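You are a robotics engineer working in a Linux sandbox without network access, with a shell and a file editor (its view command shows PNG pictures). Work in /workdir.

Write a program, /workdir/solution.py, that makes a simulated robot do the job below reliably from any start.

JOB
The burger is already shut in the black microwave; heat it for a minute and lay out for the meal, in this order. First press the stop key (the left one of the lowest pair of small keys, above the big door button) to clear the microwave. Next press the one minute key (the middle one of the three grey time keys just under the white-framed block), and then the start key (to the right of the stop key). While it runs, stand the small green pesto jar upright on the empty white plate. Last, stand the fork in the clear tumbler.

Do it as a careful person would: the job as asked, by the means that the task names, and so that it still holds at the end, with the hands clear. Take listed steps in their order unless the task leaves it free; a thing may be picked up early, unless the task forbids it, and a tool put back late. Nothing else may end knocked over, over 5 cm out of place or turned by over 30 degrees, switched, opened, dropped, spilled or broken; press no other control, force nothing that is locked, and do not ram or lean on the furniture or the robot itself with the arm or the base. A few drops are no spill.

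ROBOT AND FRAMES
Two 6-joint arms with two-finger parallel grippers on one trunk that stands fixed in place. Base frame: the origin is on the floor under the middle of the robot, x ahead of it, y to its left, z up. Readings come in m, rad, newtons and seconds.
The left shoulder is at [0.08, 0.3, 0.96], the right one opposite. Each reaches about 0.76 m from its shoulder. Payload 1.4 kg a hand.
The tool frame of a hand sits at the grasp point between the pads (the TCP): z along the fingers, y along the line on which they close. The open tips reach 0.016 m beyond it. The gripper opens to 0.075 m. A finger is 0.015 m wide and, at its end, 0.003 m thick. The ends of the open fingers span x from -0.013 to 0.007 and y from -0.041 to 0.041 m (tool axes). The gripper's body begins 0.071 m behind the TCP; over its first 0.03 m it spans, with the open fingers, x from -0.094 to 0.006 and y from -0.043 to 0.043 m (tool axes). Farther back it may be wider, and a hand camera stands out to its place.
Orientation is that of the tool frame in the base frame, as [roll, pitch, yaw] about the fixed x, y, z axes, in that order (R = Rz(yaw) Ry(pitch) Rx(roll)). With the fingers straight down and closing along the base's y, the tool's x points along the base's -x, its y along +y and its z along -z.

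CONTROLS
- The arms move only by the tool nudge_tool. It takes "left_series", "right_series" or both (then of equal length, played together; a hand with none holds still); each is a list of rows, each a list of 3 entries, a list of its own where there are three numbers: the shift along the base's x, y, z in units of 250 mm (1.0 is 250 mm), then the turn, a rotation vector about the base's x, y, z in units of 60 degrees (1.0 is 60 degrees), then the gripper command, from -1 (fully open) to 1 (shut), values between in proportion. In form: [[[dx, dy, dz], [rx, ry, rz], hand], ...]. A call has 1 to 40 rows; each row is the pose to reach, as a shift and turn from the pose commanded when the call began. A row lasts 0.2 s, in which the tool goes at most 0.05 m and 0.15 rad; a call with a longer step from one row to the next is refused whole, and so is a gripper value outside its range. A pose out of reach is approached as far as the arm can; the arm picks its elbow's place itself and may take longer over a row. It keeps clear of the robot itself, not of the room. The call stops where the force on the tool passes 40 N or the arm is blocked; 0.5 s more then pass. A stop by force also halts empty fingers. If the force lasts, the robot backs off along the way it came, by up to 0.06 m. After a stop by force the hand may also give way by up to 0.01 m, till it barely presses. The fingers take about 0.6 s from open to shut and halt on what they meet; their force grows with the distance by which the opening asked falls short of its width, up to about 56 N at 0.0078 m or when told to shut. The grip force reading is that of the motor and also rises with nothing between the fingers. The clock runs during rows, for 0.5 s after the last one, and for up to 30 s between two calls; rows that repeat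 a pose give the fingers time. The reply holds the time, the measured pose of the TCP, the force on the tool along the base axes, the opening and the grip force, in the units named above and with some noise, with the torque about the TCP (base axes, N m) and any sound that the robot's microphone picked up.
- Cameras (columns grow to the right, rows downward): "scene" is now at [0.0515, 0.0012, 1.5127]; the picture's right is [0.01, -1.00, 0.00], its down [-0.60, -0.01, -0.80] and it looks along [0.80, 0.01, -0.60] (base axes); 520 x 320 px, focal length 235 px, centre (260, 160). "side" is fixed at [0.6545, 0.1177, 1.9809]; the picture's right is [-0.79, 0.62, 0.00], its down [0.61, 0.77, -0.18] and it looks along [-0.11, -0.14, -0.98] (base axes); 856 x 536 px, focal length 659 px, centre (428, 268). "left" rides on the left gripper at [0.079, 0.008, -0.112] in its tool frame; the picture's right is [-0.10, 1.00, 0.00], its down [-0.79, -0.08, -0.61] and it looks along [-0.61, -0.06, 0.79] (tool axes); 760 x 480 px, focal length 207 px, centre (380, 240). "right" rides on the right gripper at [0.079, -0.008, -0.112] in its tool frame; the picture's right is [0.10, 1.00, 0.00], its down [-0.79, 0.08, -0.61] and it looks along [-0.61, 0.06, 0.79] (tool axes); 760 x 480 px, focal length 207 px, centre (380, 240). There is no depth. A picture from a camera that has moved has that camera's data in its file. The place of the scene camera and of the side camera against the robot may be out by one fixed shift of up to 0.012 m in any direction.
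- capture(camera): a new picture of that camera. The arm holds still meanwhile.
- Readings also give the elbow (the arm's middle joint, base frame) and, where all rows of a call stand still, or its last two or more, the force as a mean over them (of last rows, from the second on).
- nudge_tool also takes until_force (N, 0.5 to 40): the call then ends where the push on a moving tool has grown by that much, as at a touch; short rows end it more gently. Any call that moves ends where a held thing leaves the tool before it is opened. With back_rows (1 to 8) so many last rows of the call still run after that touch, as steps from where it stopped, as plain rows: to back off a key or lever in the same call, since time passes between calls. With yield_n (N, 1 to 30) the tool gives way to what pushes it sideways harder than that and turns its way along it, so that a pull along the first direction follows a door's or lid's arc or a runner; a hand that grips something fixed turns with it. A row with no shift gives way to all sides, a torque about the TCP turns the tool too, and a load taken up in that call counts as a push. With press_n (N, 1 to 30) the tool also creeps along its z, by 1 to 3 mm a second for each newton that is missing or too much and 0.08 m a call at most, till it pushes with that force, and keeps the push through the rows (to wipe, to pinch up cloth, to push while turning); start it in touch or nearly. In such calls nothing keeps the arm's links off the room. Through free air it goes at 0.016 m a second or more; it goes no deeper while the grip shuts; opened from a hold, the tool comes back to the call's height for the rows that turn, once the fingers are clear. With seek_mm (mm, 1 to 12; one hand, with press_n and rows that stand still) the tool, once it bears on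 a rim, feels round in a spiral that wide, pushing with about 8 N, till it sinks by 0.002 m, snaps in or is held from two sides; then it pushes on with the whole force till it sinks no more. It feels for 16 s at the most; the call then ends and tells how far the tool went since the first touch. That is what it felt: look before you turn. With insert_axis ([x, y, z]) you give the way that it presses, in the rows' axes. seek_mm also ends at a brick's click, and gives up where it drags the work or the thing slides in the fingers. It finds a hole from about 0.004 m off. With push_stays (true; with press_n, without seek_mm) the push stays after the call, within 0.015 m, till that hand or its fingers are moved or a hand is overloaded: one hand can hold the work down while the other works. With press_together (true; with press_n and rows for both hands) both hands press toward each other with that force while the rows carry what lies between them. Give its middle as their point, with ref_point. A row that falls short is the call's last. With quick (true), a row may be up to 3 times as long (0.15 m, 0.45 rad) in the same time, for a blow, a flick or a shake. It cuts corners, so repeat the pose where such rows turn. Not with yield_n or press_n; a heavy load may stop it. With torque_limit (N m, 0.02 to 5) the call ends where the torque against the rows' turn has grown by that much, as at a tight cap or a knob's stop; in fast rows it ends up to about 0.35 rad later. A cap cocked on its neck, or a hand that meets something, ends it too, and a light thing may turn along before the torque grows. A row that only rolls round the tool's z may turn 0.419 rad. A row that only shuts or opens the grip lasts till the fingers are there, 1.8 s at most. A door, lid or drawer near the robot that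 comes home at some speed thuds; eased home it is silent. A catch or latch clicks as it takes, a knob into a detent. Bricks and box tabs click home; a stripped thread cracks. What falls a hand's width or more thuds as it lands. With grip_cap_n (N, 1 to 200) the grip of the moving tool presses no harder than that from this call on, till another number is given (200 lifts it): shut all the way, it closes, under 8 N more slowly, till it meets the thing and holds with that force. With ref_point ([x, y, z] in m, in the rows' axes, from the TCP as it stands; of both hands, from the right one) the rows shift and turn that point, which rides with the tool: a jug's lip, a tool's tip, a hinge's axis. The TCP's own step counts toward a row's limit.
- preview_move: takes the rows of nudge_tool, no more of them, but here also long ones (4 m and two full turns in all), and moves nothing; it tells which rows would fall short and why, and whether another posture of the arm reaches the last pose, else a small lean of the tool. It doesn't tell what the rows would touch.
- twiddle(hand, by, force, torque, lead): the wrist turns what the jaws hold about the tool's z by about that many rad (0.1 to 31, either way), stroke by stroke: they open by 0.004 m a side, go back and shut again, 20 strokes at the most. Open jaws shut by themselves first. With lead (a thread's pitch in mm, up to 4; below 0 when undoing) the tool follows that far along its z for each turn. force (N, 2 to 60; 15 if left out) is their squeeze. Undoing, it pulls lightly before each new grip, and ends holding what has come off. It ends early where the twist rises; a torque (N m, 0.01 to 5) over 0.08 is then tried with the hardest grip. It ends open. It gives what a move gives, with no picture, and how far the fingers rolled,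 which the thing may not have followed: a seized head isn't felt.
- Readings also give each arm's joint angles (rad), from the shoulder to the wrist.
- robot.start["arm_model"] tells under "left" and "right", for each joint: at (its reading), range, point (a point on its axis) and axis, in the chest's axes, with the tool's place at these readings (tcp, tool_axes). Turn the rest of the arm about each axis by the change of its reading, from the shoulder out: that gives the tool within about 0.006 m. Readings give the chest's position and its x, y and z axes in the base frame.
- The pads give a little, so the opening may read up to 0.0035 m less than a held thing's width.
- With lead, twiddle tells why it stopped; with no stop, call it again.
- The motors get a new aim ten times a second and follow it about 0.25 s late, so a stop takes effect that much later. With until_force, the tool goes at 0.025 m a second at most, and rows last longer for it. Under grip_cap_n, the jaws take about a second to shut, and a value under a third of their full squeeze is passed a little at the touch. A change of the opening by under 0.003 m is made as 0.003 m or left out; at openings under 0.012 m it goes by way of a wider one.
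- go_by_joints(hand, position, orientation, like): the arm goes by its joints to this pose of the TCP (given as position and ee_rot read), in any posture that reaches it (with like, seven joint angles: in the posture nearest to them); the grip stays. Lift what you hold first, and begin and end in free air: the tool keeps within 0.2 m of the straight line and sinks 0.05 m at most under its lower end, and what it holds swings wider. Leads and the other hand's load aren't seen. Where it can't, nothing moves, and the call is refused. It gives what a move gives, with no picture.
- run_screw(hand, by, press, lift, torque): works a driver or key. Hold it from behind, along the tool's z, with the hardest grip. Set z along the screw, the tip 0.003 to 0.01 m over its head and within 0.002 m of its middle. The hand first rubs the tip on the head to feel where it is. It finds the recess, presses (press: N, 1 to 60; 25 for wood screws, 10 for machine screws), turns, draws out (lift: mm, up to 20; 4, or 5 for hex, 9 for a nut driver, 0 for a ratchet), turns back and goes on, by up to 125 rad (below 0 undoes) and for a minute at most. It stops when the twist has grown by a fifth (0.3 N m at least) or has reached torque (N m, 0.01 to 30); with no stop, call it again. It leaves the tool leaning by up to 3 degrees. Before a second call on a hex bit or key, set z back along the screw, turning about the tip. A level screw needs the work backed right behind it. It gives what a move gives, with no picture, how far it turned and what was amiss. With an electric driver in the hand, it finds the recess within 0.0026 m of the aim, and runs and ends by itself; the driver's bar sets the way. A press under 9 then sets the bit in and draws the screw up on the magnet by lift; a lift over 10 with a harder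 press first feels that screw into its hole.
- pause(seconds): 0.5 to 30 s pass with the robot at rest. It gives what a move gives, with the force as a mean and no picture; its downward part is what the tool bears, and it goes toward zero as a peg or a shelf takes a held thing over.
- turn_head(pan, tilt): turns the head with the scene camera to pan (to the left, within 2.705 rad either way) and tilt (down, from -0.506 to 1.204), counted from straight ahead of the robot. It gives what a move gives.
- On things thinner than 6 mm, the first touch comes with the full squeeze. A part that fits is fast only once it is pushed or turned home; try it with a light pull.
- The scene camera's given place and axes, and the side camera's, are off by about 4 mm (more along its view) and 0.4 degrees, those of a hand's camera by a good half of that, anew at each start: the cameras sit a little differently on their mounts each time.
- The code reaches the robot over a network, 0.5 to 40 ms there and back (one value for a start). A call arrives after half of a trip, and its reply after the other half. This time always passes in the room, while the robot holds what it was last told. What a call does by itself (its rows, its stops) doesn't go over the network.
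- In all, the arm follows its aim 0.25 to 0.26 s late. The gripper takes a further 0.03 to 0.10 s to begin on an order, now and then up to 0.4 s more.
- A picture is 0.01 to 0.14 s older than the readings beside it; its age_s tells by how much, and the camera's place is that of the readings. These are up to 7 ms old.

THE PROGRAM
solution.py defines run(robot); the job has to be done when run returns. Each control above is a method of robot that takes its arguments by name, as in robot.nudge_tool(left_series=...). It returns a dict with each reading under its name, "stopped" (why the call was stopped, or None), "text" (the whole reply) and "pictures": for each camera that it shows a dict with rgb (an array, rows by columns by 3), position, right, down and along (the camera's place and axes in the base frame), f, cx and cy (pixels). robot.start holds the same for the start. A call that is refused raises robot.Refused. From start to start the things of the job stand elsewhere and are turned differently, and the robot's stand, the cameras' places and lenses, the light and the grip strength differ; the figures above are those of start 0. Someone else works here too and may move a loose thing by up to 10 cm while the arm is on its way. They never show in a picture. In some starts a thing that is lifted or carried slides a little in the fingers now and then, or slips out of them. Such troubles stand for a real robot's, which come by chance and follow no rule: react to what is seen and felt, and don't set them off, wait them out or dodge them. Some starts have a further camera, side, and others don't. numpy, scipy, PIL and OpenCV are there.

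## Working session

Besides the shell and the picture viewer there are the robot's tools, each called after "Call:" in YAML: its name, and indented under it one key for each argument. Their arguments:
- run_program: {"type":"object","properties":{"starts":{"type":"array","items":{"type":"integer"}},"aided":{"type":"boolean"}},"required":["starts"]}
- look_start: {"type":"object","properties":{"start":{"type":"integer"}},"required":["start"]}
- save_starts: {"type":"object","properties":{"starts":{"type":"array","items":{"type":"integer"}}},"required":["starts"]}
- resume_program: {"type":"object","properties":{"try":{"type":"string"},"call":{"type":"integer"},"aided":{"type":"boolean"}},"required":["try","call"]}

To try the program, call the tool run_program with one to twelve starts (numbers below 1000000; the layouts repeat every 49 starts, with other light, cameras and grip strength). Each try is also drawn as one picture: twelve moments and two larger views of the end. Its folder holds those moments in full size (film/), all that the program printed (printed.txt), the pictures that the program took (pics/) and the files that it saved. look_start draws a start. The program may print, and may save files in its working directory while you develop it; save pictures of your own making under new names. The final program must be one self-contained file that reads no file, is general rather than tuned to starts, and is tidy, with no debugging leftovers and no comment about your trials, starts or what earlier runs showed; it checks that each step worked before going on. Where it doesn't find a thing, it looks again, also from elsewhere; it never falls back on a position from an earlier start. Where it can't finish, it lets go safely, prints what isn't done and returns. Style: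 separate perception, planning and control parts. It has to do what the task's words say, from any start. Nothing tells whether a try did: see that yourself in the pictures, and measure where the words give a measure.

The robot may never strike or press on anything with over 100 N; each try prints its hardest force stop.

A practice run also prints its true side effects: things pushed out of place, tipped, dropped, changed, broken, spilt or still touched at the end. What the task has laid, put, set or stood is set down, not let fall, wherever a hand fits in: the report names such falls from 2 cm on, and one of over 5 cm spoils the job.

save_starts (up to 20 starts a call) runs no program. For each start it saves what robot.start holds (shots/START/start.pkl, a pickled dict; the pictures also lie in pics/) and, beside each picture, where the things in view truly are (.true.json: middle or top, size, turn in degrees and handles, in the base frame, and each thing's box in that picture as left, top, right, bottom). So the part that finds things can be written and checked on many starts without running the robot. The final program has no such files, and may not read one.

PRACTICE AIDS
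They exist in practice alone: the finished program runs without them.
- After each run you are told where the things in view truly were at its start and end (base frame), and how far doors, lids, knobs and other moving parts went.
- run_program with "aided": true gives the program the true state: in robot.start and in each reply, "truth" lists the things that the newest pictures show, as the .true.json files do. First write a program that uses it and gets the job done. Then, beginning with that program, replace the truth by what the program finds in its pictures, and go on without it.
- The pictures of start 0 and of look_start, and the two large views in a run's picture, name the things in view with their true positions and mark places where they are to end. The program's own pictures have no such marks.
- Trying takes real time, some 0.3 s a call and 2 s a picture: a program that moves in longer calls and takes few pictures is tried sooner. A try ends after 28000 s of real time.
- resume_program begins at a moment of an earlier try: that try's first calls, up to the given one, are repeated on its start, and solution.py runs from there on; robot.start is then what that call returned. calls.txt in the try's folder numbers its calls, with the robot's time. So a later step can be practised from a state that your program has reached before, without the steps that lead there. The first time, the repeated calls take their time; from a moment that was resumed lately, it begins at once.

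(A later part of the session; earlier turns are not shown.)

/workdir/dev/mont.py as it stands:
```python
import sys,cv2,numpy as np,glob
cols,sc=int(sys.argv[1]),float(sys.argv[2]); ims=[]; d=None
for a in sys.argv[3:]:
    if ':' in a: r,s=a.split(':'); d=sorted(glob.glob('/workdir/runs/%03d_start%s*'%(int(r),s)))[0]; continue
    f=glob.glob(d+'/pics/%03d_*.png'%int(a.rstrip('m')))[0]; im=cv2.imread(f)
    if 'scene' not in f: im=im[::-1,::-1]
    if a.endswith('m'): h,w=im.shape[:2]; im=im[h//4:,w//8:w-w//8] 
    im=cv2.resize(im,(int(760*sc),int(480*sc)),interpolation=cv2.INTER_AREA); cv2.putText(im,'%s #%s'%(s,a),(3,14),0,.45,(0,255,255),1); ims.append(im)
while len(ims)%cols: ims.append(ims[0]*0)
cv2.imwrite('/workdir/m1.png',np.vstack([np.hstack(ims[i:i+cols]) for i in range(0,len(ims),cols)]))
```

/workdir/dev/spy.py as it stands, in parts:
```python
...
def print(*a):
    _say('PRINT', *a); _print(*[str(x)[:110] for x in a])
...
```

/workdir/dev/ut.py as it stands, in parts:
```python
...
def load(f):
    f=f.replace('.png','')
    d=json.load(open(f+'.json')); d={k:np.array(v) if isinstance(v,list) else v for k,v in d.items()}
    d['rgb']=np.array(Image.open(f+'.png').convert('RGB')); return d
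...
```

```bash
cd /workdir && python dev/mont.py 3 0.66 45:201061 10 12 13 16 17 18 19 27 28 31 67 69 && cp m1.png m_61.png; cat runs/045_start201061/calls.txt | cut -c1-170 | head -40; echo; cat runs/045_start201080/calls.txt | cut -c1-150 | sed -n 40,190p
```

```text
1 3.7 s nudge_tool
2 3.7 s capture
3 3.9 s capture
4 5.2 s turn_head
5 5.2 s capture
6 5.5 s capture
7 5.8 s capture
8 6.2 s capture
9 6.5 s capture
10 10.1 s nudge_tool
11 10.1 s capture
12 11.2 s capture
13 13.8 s nudge_tool
14 13.8 s capture
15 15.1 s capture
16 16.1 s capture
17 17.3 s capture
18 19.4 s nudge_tool
19 20.6 s nudge_tool
20 24.1 s nudge_tool
21 24.2 s capture
22 24.4 s capture
23 27.7 s nudge_tool
24 27.7 s capture
25 28.7 s capture
26 31.2 s nudge_tool
27 31.2 s capture
28 33.3 s nudge_tool
29 33.3 s capture
30 34.2 s nudge_tool
31 34.3 s capture
32 35.2 s nudge_tool
33 35.2 s capture
34 37.1 s nudge_tool
35 38.5 s nudge_tool
36 38.5 s capture
37 39.7 s nudge_tool
38 39.7 s capture
39 40.6 s nudge_tool
40 40.7 s capture

40 34.5 s nudge_tool
41 35.4 s nudge_tool
42 36.2 s nudge_tool
43 36.9 s nudge_tool
44 37.6 s nudge_tool
45 38.6 s nudge_tool
46 39.7 s nudge_tool
47 41.2 s nudge_tool
48 41.2 s capture
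49 44.9 s nudge_tool
50 44.9 s capture
51 47.5 s nudge_tool
52 47.5 s capture
53 49.4 s nudge_tool
54 49.4 s capture
55 50.2 s nudge_tool
56 50.3 s capture
57 51.2 s nudge_tool
58 51.2 s capture
59 53.1 s nudge_tool
60 54.4 s nudge_tool
61 54.4 s capture
62 55.5 s nudge_tool
63 55.5 s capture
64 56.4 s nudge_tool
65 56.4 s capture
66 57.3 s nudge_tool
67 57.3 s capture
68 59.2 s nudge_tool
69 59.2 s capture
70 60.7 s nudge_tool
71 60.7 s capture
72 61.8 s nudge_tool
73 61.8 s capture
74 62.8 s nudge_tool
75 62.8 s capture
76 63.7 s nudge_tool
77 63.7 s capture
78 65.7 s nudge_tool
79 65.7 s capture
80 66.8 s nudge_tool
81 70.4 s nudge_tool
82 70.4 s capture
83 72.1 s nudge_tool
84 72.1 s capture
85 73.5 s nudge_tool
86 73.5 s capture
87 74.9 s nudge_tool
88 76.0 s nudge_tool
89 76.0 s capture
90 76.1 s capture
91 77.5 s nudge_tool
92 77.5 s capture
93 78.8 s nudge_tool
94 78.8 s capture
95 80.2 s nudge_tool
96 80.2 s capture
97 81.4 s nudge_tool
98 81.4 s capture
99 82.8 s nudge_tool
100 82.8 s capture
101 84.3 s nudge_tool
102 85.2 s nudge_tool
103 85.9 s nudge_tool
104 86.6 s nudge_tool
105 87.3 s nudge_tool
106 88.3 s nudge_tool
107 89.4 s nudge_tool
108 90.7 s nudge_tool
109 91.7 s nudge_tool
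110 91.8 s capture
111 93.4 s nudge_tool
112 93.4 s capture
113 94.7 s nudge_tool
114 94.8 s capture
115 96.1 s nudge_tool
116 97.2 s nudge_tool
117 97.2 s capture
118 98.6 s nudge_tool
119 98.7 s capture
120 99.8 s nudge_tool
121 99.8 s capture
122 101.1 s nudge_tool
123 101.1 s capture
124 102.4 s nudge_tool
125 102.4 s capture
126 103.6 s nudge_tool
127 103.6 s capture
128 104.9 s nudge_tool
129 104.9 s capture
130 106.1 s nudge_tool
131 106.1 s capture
132 107.3 s nudge_tool
133 107.3 s capture
134 108.5 s nudge_tool
135 108.5 s capture
136 109.6 s nudge_tool
137 109.6 s capture
138 110.1 s capture
139 111.2 s nudge_tool
140 112.1 s nudge_tool
141 113.0 s nudge_tool
142 113.7 s nudge_tool
143 114.4 s nudge_tool
144 115.1 s nudge_tool
145 115.9 s nudge_tool
146 116.8 s nudge_tool
147 117.9 s nudge_tool
148 119.6 s nudge_tool
149 119.6 s capture
150 121.9 s nudge_tool
151 121.9 s capture
152 122.1 s capture
153 125.6 s nudge_tool
154 125.6 s capture
155 129.6 s nudge_tool
156 129.6 s capture
157 132.6 s nudge_tool
158 132.6 s capture
159 135.7 s nudge_tool
160 135.7 s capture
161 140.4 s nudge_tool
162 140.4 s capture
163 142.2 s nudge_tool
164 142.2 s capture
165 145.6 s nudge_tool
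166 145.6 s capture
167 148.7 s nudge_tool
168 148.7 s capture
169 151.6 s nudge_tool
170 151.6 s capture
171 154.1 s nudge_tool
172 154.8 s nudge_tool
173 155.5 s nudge_tool
174 156.2 s nudge_tool
175 156.9 s nudge_tool
176 157.7 s nudge_tool
177 158.8 s nudge_tool
178 160.6 s nudge_tool
179 161.6 s nudge_tool
180 162.7 s nudge_tool
181 167.2 s nudge_tool
182 167.2 s capture
183 167.4 s capture
184 171.3 s nudge_tool
185 171.3 s capture
186 175.2 s nudge_tool
187 175.2 s capture
188 179.4 s nudge_tool
189 179.4 s capture
190 183.2 s nudge_tool
```

View /workdir/m_61.png

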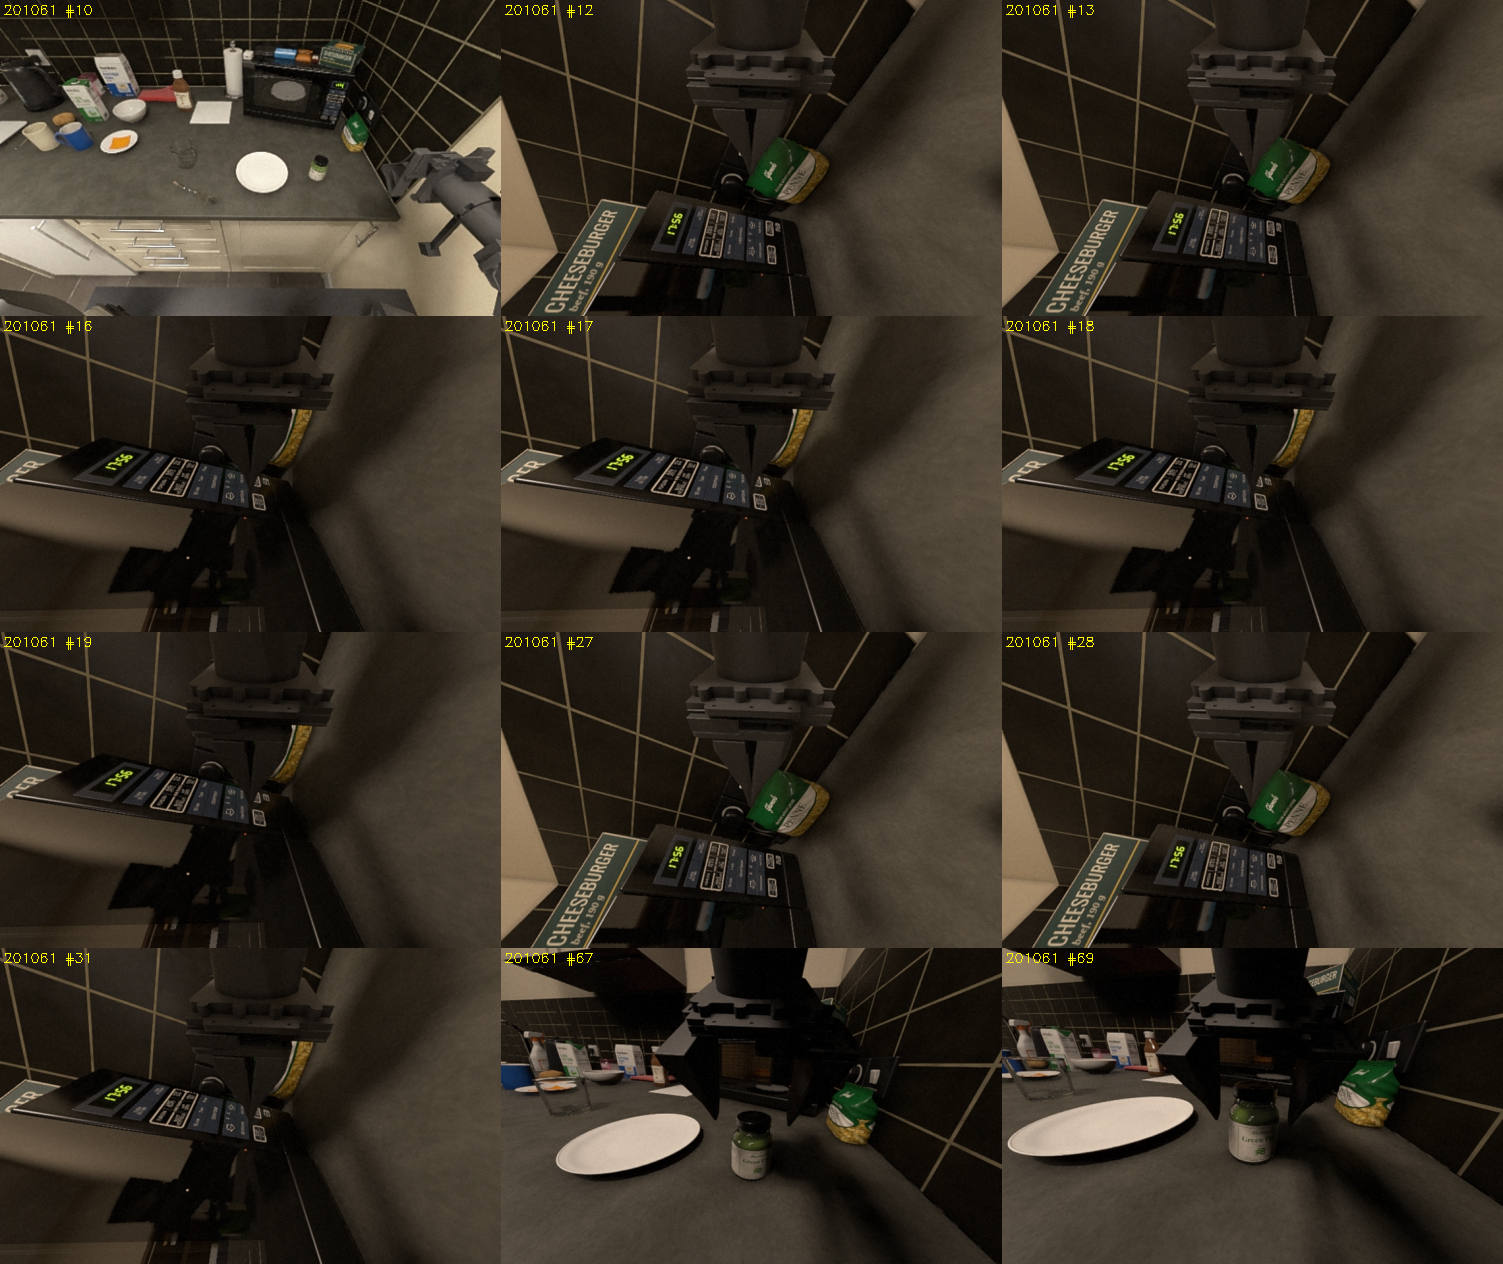

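```bash
cd /workdir && cat > dev/disp_full.py <<'EOF'
import sys,glob,json,cv2,numpy as np
rows=[]
for st in sys.argv[2:]:
    d=glob.glob('/workdir/runs/%03d_start%s'%(int(sys.argv[1]),st))[0]
    T=[float(l.split()[1]) for l in open(d+'/calls.txt') if 'capture' in l]
    P=[f for f in sorted(glob.glob(d+'/pics/*.png')) if '/000_' not in f]
    J=[json.load(open(f[:-4]+'.json')) for f in P]
    keys=[i for i,(f,j) in enumerate(zip(P,J)) if 'right' in f[-10:] and abs(j['right'][2])>.7 and j['position'][0]>.55 and i>3]
    k=keys[-1]; s=next(i for i in range(k,len(P)-1) if 'scene' in P[i] and 'scene' in P[i+1])
    R=[i for i in range(k+1,s) if 'scene' not in P[i]]
    ims=[]
    for i in (k,R[-1],s):
        im=cv2.imread(P[i])
        if 'scene' not in P[i]: im=im[::-1,::-1]
        im=cv2.resize(np.ascontiguousarray(im),(640,404),interpolation=cv2.INTER_CUBIC)
        cv2.putText(im,'%s %s t=%.0f'%(st,P[i].split('/')[-1][:-4],T[i]),(3,16),0,.5,(0,255,255),1); ims.append(im)
    rows.append(np.hstack(ims))
cv2.imwrite('/workdir/m2.png',np.vstack(rows))
EOF
python dev/disp_full.py 45 201057 201061 201080 201095
```

```text
(no output)
```

View /workdir/m2.png

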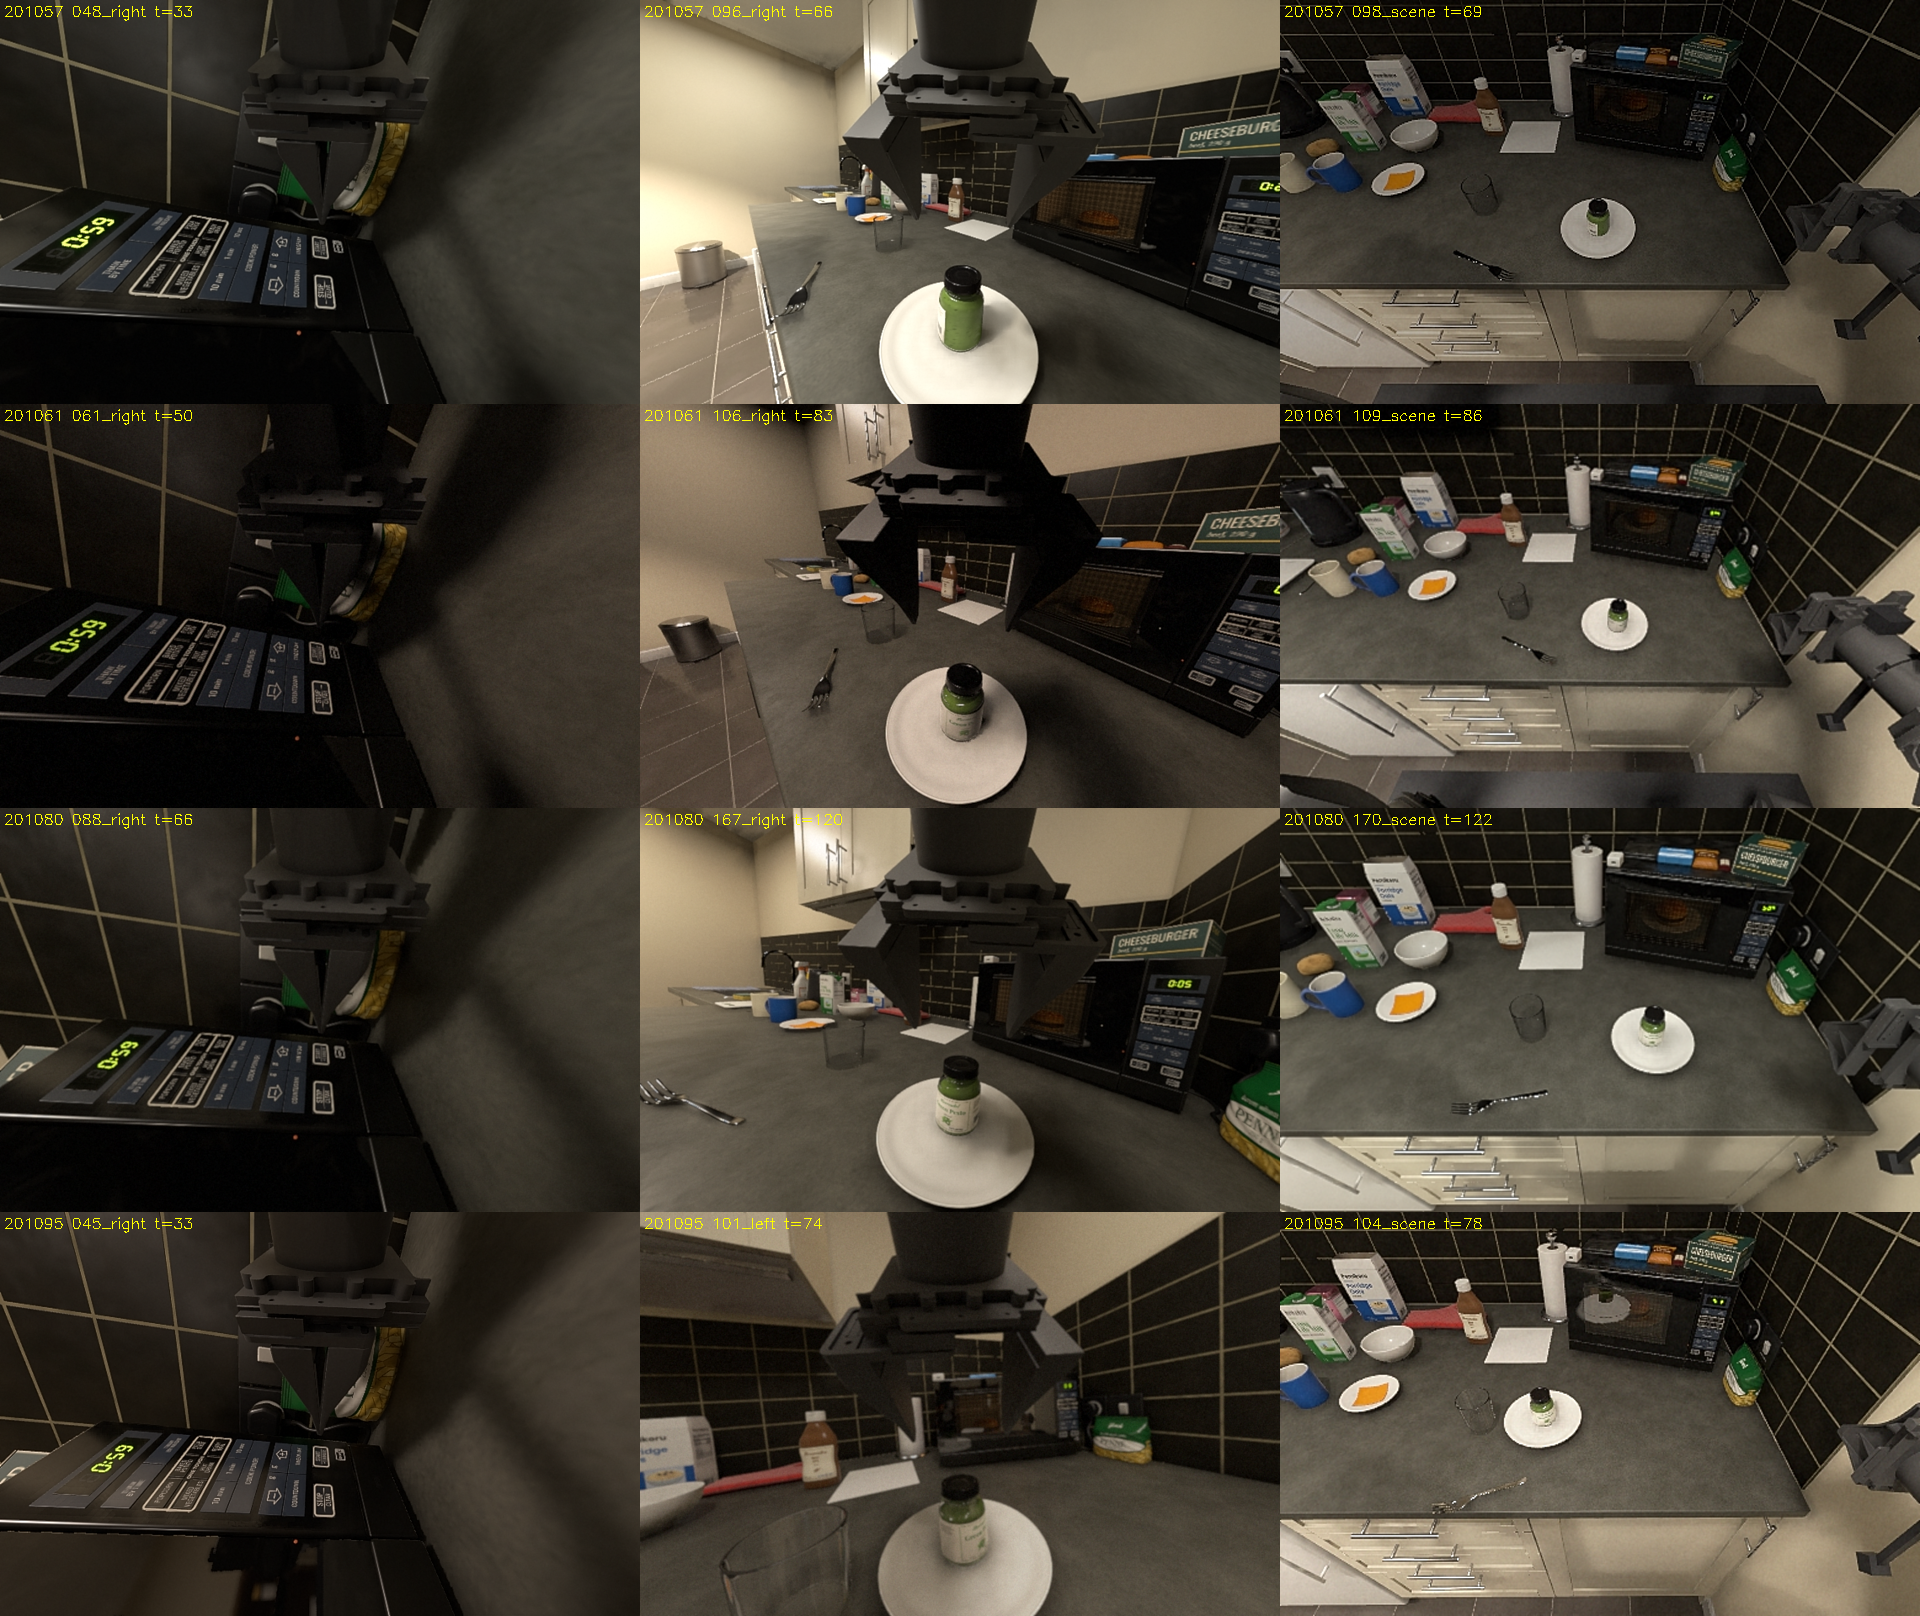

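```bash
cd /workdir && ls runs/045_start201080/pics | grep png | tr '\n' ' '; echo; python - <<'EOF'
import glob,json,cv2,numpy as np
d='/workdir/runs/045_start201080'
T=[float(l.split()[1]) for l in open(d+'/calls.txt') if 'capture' in l]
P=[f for f in sorted(glob.glob(d+'/pics/*.png')) if '/000_' not in f]
def mont(idx,name,cols=6,sc=.42):
    ims=[]
    for i in idx:
        im=cv2.imread(P[i])
        if 'scene' not in P[i]: im=im[::-1,::-1]
        im=cv2.resize(np.ascontiguousarray(im),(int(760*sc),int(480*sc)),interpolation=cv2.INTER_AREA)
        cv2.putText(im,'%s t=%.0f'%(P[i].split('/')[-1][:-4],T[i]),(3,14),0,.45,(0,255,255),1); ims.append(im)
    while len(ims)%cols: ims.append(ims[0]*0)
    cv2.imwrite(name,np.vstack([np.hstack(ims[i:i+cols]) for i in range(0,len(ims),cols)]))
mont([i for i in range(len(P)) if 8<T[i]<66.5],'m3.png')
mont([i for i in range(len(P)) if 66.5<T[i]<121],'m4.png')
EOF
```

```text
000_left.png 000_right.png 000_scene.png 000_side.png 002_left.png 003_right.png 005_scene.png 006_scene.png 007_scene.png 008_scene.png 009_scene.png 011_right.png 012_right.png 015_scene.png 017_right.png 019_right.png 021_right.png 026_right.png 028_right.png 030_right.png 033_right.png 035_right.png 037_right.png 039_right.png 041_right.png 053_right.png 056_right.png 058_right.png 060_right.png 063_right.png 065_right.png 068_right.png 071_right.png 073_right.png 075_right.png 077_right.png 080_right.png 082_right.png 084_right.png 086_right.png 088_right.png 092_right.png 095_right.png 097_right.png 100_scene.png 101_right.png 103_right.png 105_right.png 107_right.png 110_right.png 112_right.png 124_right.png 126_right.png 128_right.png 132_right.png 134_right.png 136_right.png 138_right.png 141_right.png 143_right.png 145_right.png 147_right.png 149_right.png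 152_right.png 154_right.png 155_right.png 167_right.png 170_scene.png 171_scene.png 173_left.png 176_left.png 178_left.png 180_left.png 183_left.png 185_left.png 187_left.png 190_left.png 192_left.png 206_scene.png 207_scene.png 209_left.png 211_left.png 214_left.png 216_left.png 226_left.png 227_left.png 229_left.png 232_scene.png 239_scene.png 243_left.png 245_scene.png 
```

View /workdir/m3.png

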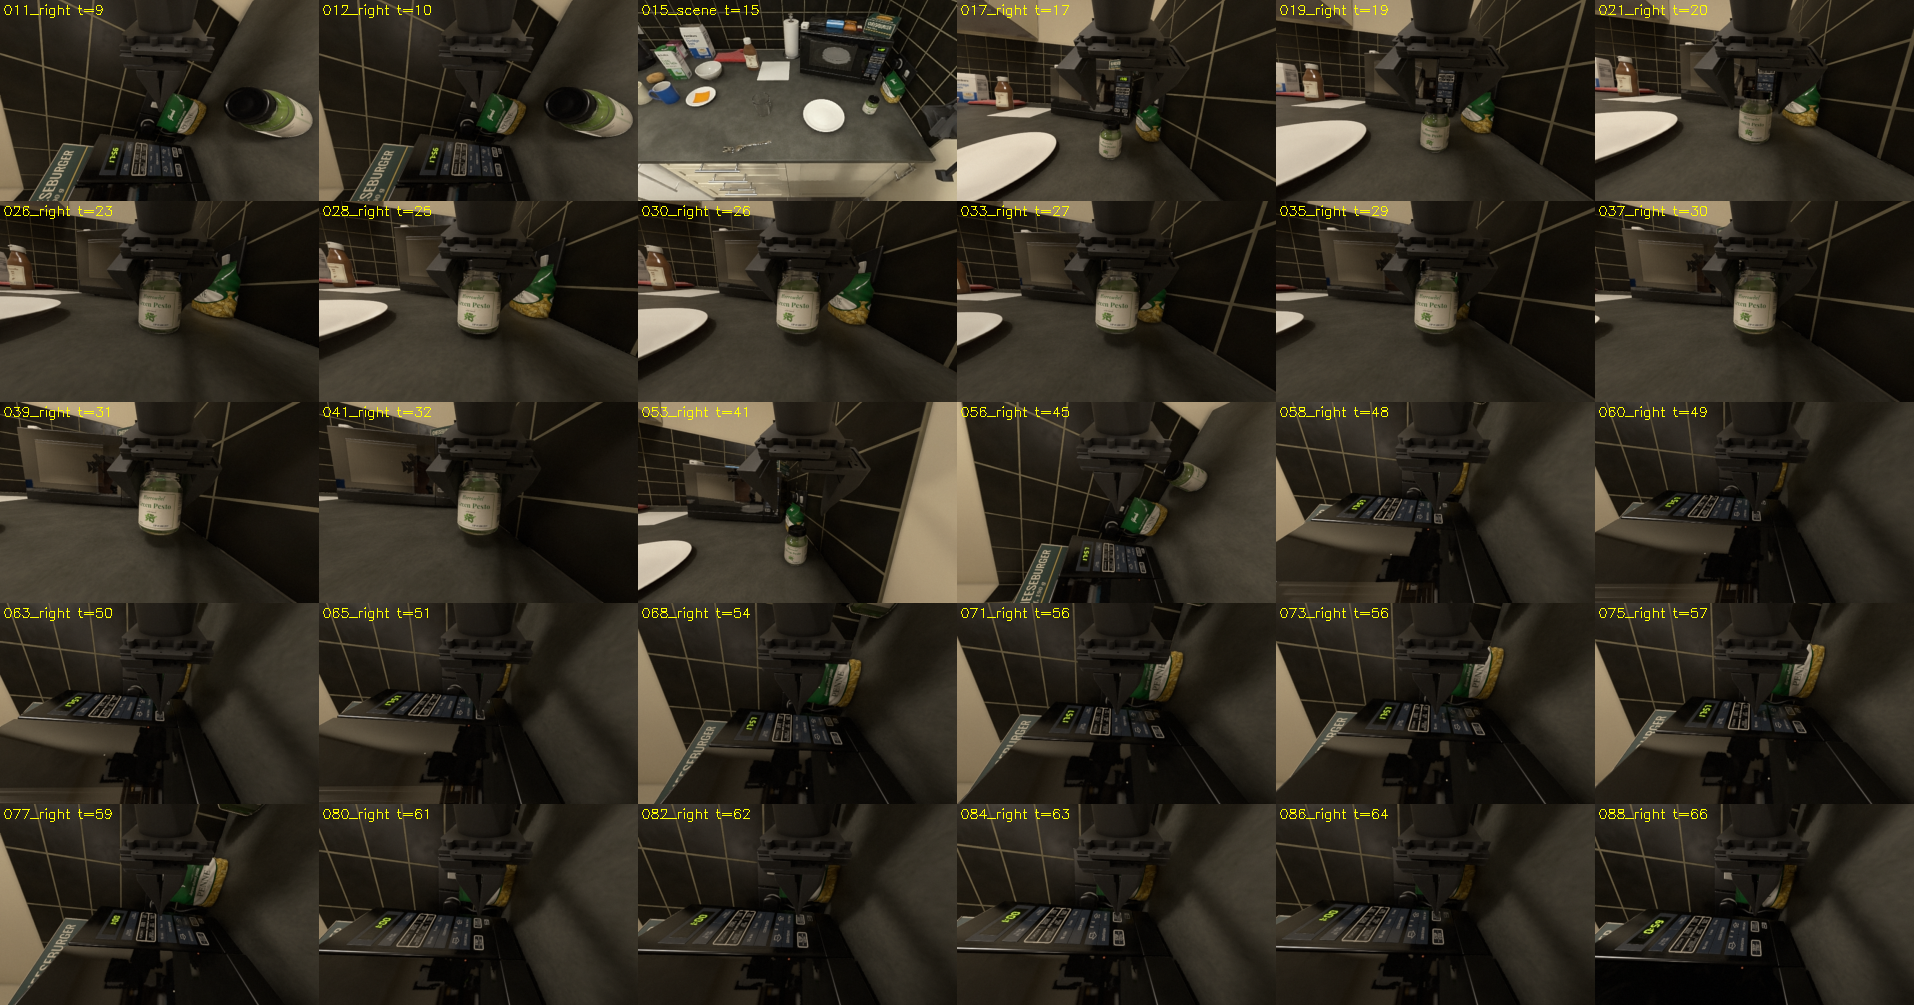

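View /workdir/m4.png

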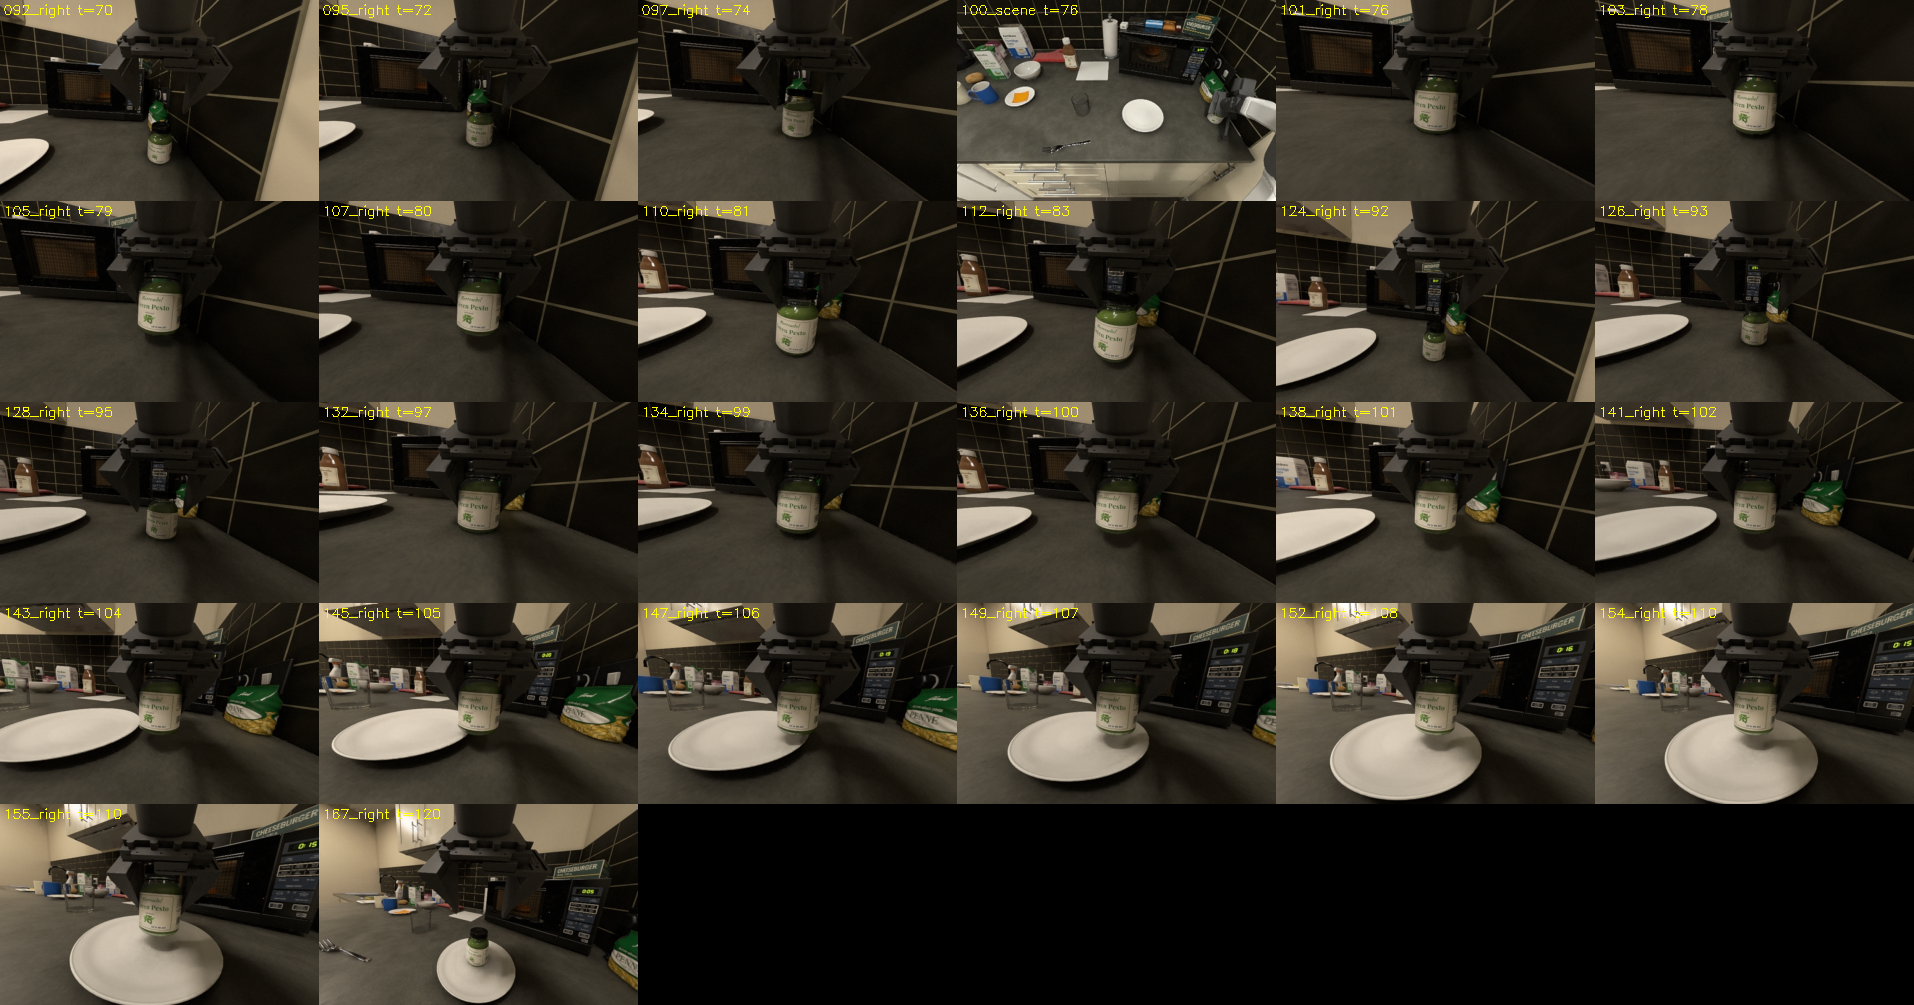

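```bash
cd /workdir && python - <<'EOF'
import glob,json,numpy as np
for d in sorted(glob.glob('/workdir/runs/04[45]_start*')):
    T=[float(l.split()[1]) for l in open(d+'/calls.txt') if 'capture' in l]
    P=[f for f in sorted(glob.glob(d+'/pics/*.png')) if '/000_' not in f]
    N=[int(f.split('/')[-1][:3]) for f in P]
    J=[json.load(open(f[:-4]+'.json')) for f in P]
    keys=[i for i,(f,j) in enumerate(zip(P,J)) if 'right' in f[-10:] and abs(j['right'][2])>.7 and j['position'][0]>.55 and i>3]
    k=keys[-1]; s=next(i for i in range(k,len(P)-1) if 'scene' in P[i] and 'scene' in P[i+1])
    pre=[(N[i],N[i+1]) for i in range(k) if N[i+1]-N[i]>=7]
    gaps=[(N[i],N[i+1]) for i in range(k,s) if N[i+1]-N[i]>=7]
    post=[(N[i],N[i+1]) for i in range(s,len(P)-1) if N[i+1]-N[i]>=7]
    print(d[-15:],'start %3.0f jar +%2.0f end %3.0f'%(T[k],T[s]-T[k],T[-1]),'pre',pre,'jar',gaps,'fork',post,'|',open(d+'/printed.txt').read().replace('\n',' ')[:60])
EOF
for d in runs/04[45]_start*; do cmp -s $d/solution.py solution.py || echo differs $d; done; echo checked; grep -n "slid\|slip" solution.py
```

```text
044_start201047 start  73 jar +45 end 166 pre [(47, 57)] jar [(135, 147)] fork [(160, 170), (177, 186)] | Done. 
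044_start201048 start  35 jar +37 end 119 pre [] jar [(80, 92)] fork [(106, 117), (122, 131)] | Done. 
044_start201050 start  36 jar +43 end 148 pre [] jar [(86, 101)] fork [(125, 136), (142, 152)] | Done. 
044_start201053 start  34 jar +38 end 121 pre [] jar [(79, 92)] fork [(105, 116), (122, 132)] | Done. 
044_start201059 start  70 jar +35 end 153 pre [(41, 52)] jar [(116, 128)] fork [(141, 150)] | Done. 
044_start201066 start  35 jar +37 end 126 pre [] jar [(76, 89)] fork [(102, 112), (118, 132)] | Done. 
044_start201068 start  34 jar +39 end 157 pre [] jar [(79, 91)] fork [(104, 117), (128, 137), (143, 154)] | Setback: a move was cut short: stopped in row 4 (left hand):
044_start201074 start  34 jar +37 end 119 pre [] jar [(82, 94)] fork [(107, 118)] | Done. 
044_start201087 start  34 jar +35 end 116 pre [] jar [(78, 88)] fork [(102, 112), (117, 126)] | Done. 
044_start201088 start  34 jar +40 end 119 pre [] jar [(82, 94)] fork [(107, 117), (123, 132)] | Done. 
044_start201091 start  34 jar +41 end 120 pre [] jar [(81, 94)] fork [(107, 118)] | Done. 
044_start201094 start  73 jar +44 end 160 pre [(44, 56)] jar [(132, 145)] fork [(158, 167)] | Done. 
045_start201051 start  32 jar +33 end 108 pre [] jar [(78, 90)] fork [(103, 114)] | Done. 
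045_start201054 start  31 jar +33 end 110 pre [] jar [(74, 87)] fork [(102, 111), (116, 126)] | Done. 
045_start201055 start  32 jar +36 end 116 pre [] jar [(81, 94)] fork [(107, 118), (124, 136)] | Done. 
045_start201057 start  33 jar +36 end 112 pre [] jar [(82, 96)] fork [(109, 120), (125, 135)] | Done. 
045_start201061 start  50 jar +36 end 131 pre [] jar [(95, 106)] fork [(120, 129), (136, 145)] | Setback: the microwave's keys are not to be seen. Done. 
045_start201063 start  32 jar +38 end 113 pre [] jar [(86, 98)] fork [(111, 122), (127, 136)] | Done. 
045_start201067 start  31 jar +37 end 112 pre [] jar [(80, 91)] fork [(105, 115), (121, 131)] | Done. 
045_start201070 start  30 jar +34 end 103 pre [] jar [(81, 91)] fork [(105, 116)] | Done. 
045_start201073 start  32 jar +32 end 110 pre [] jar [(74, 87)] fork [(100, 111), (117, 127)] | Done. 
045_start201078 start  33 jar +37 end 115 pre [] jar [(79, 92)] fork [(105, 116), (122, 133)] | Done. 
045_start201080 start  66 jar +56 end 212 pre [(41, 53)] jar [(112, 124), (155, 167)] fork [(192, 206), (216, 226), (232, 239)] | Setback: a move was cut short: stopped in row 4 (left hand):
045_start201095 start  33 jar +45 end 121 pre [] jar [(88, 101)] fork [(115, 124), (131, 141)] | Done. 
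checked
500:    """The pose in tool axes of a jar that was held at `held` and may have slid down between the pads."""
502:    for slide in np.arange(0, 0.05, 0.012):
503:        pose = hand.then(held.shifted(-slide * held.axes[:, 2]))
508:    slide = pose.seen_from(hand.then(held)).position[2]
509:    return held.shifted(slide * held.axes[:, 2]) if score > 0.4 and abs(slide) > 0.005 else held
513:    """The same for a fork, which may have slid along itself or swung about the pads."""
515:    for slide, swing in [(0, 0), (-0.012, 0), (0.012, 0), (0.024, 0), (0, -0.4), (0, -0.8), (0, 0.4)]:
516:        slid = held.shifted(slide * held.axes[:, 0] * np.sign(held.axes[0, 0]))
517:        pose = hand.then(Pose(np.zeros(3), turn([0, swing, 0])).then(slid))
520:        fits.append((score - 5 * abs(slide) - 0.2 * bool(swing), pose.seen_from(hand)))
667:    """The best of these guesses, each slid within its own plane by up to `pad` mm."""
877:JAR_SQUEEZE = 0.04          # the opening asked: full force, but no further push on a jar that has slipped out
882:FORK_LIFT = 0.04 * UP       # straight up, so that a fork that slips out falls back in its place
1251:        """Allows for a slide of the load between the pads."""
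1507:        """Brings the jar low over the place; in short stretches, so that it drags nothing far if it slides down.
1509:        Once it has slid to its neck or lid, it goes no farther than it must to stand on something flat.
```

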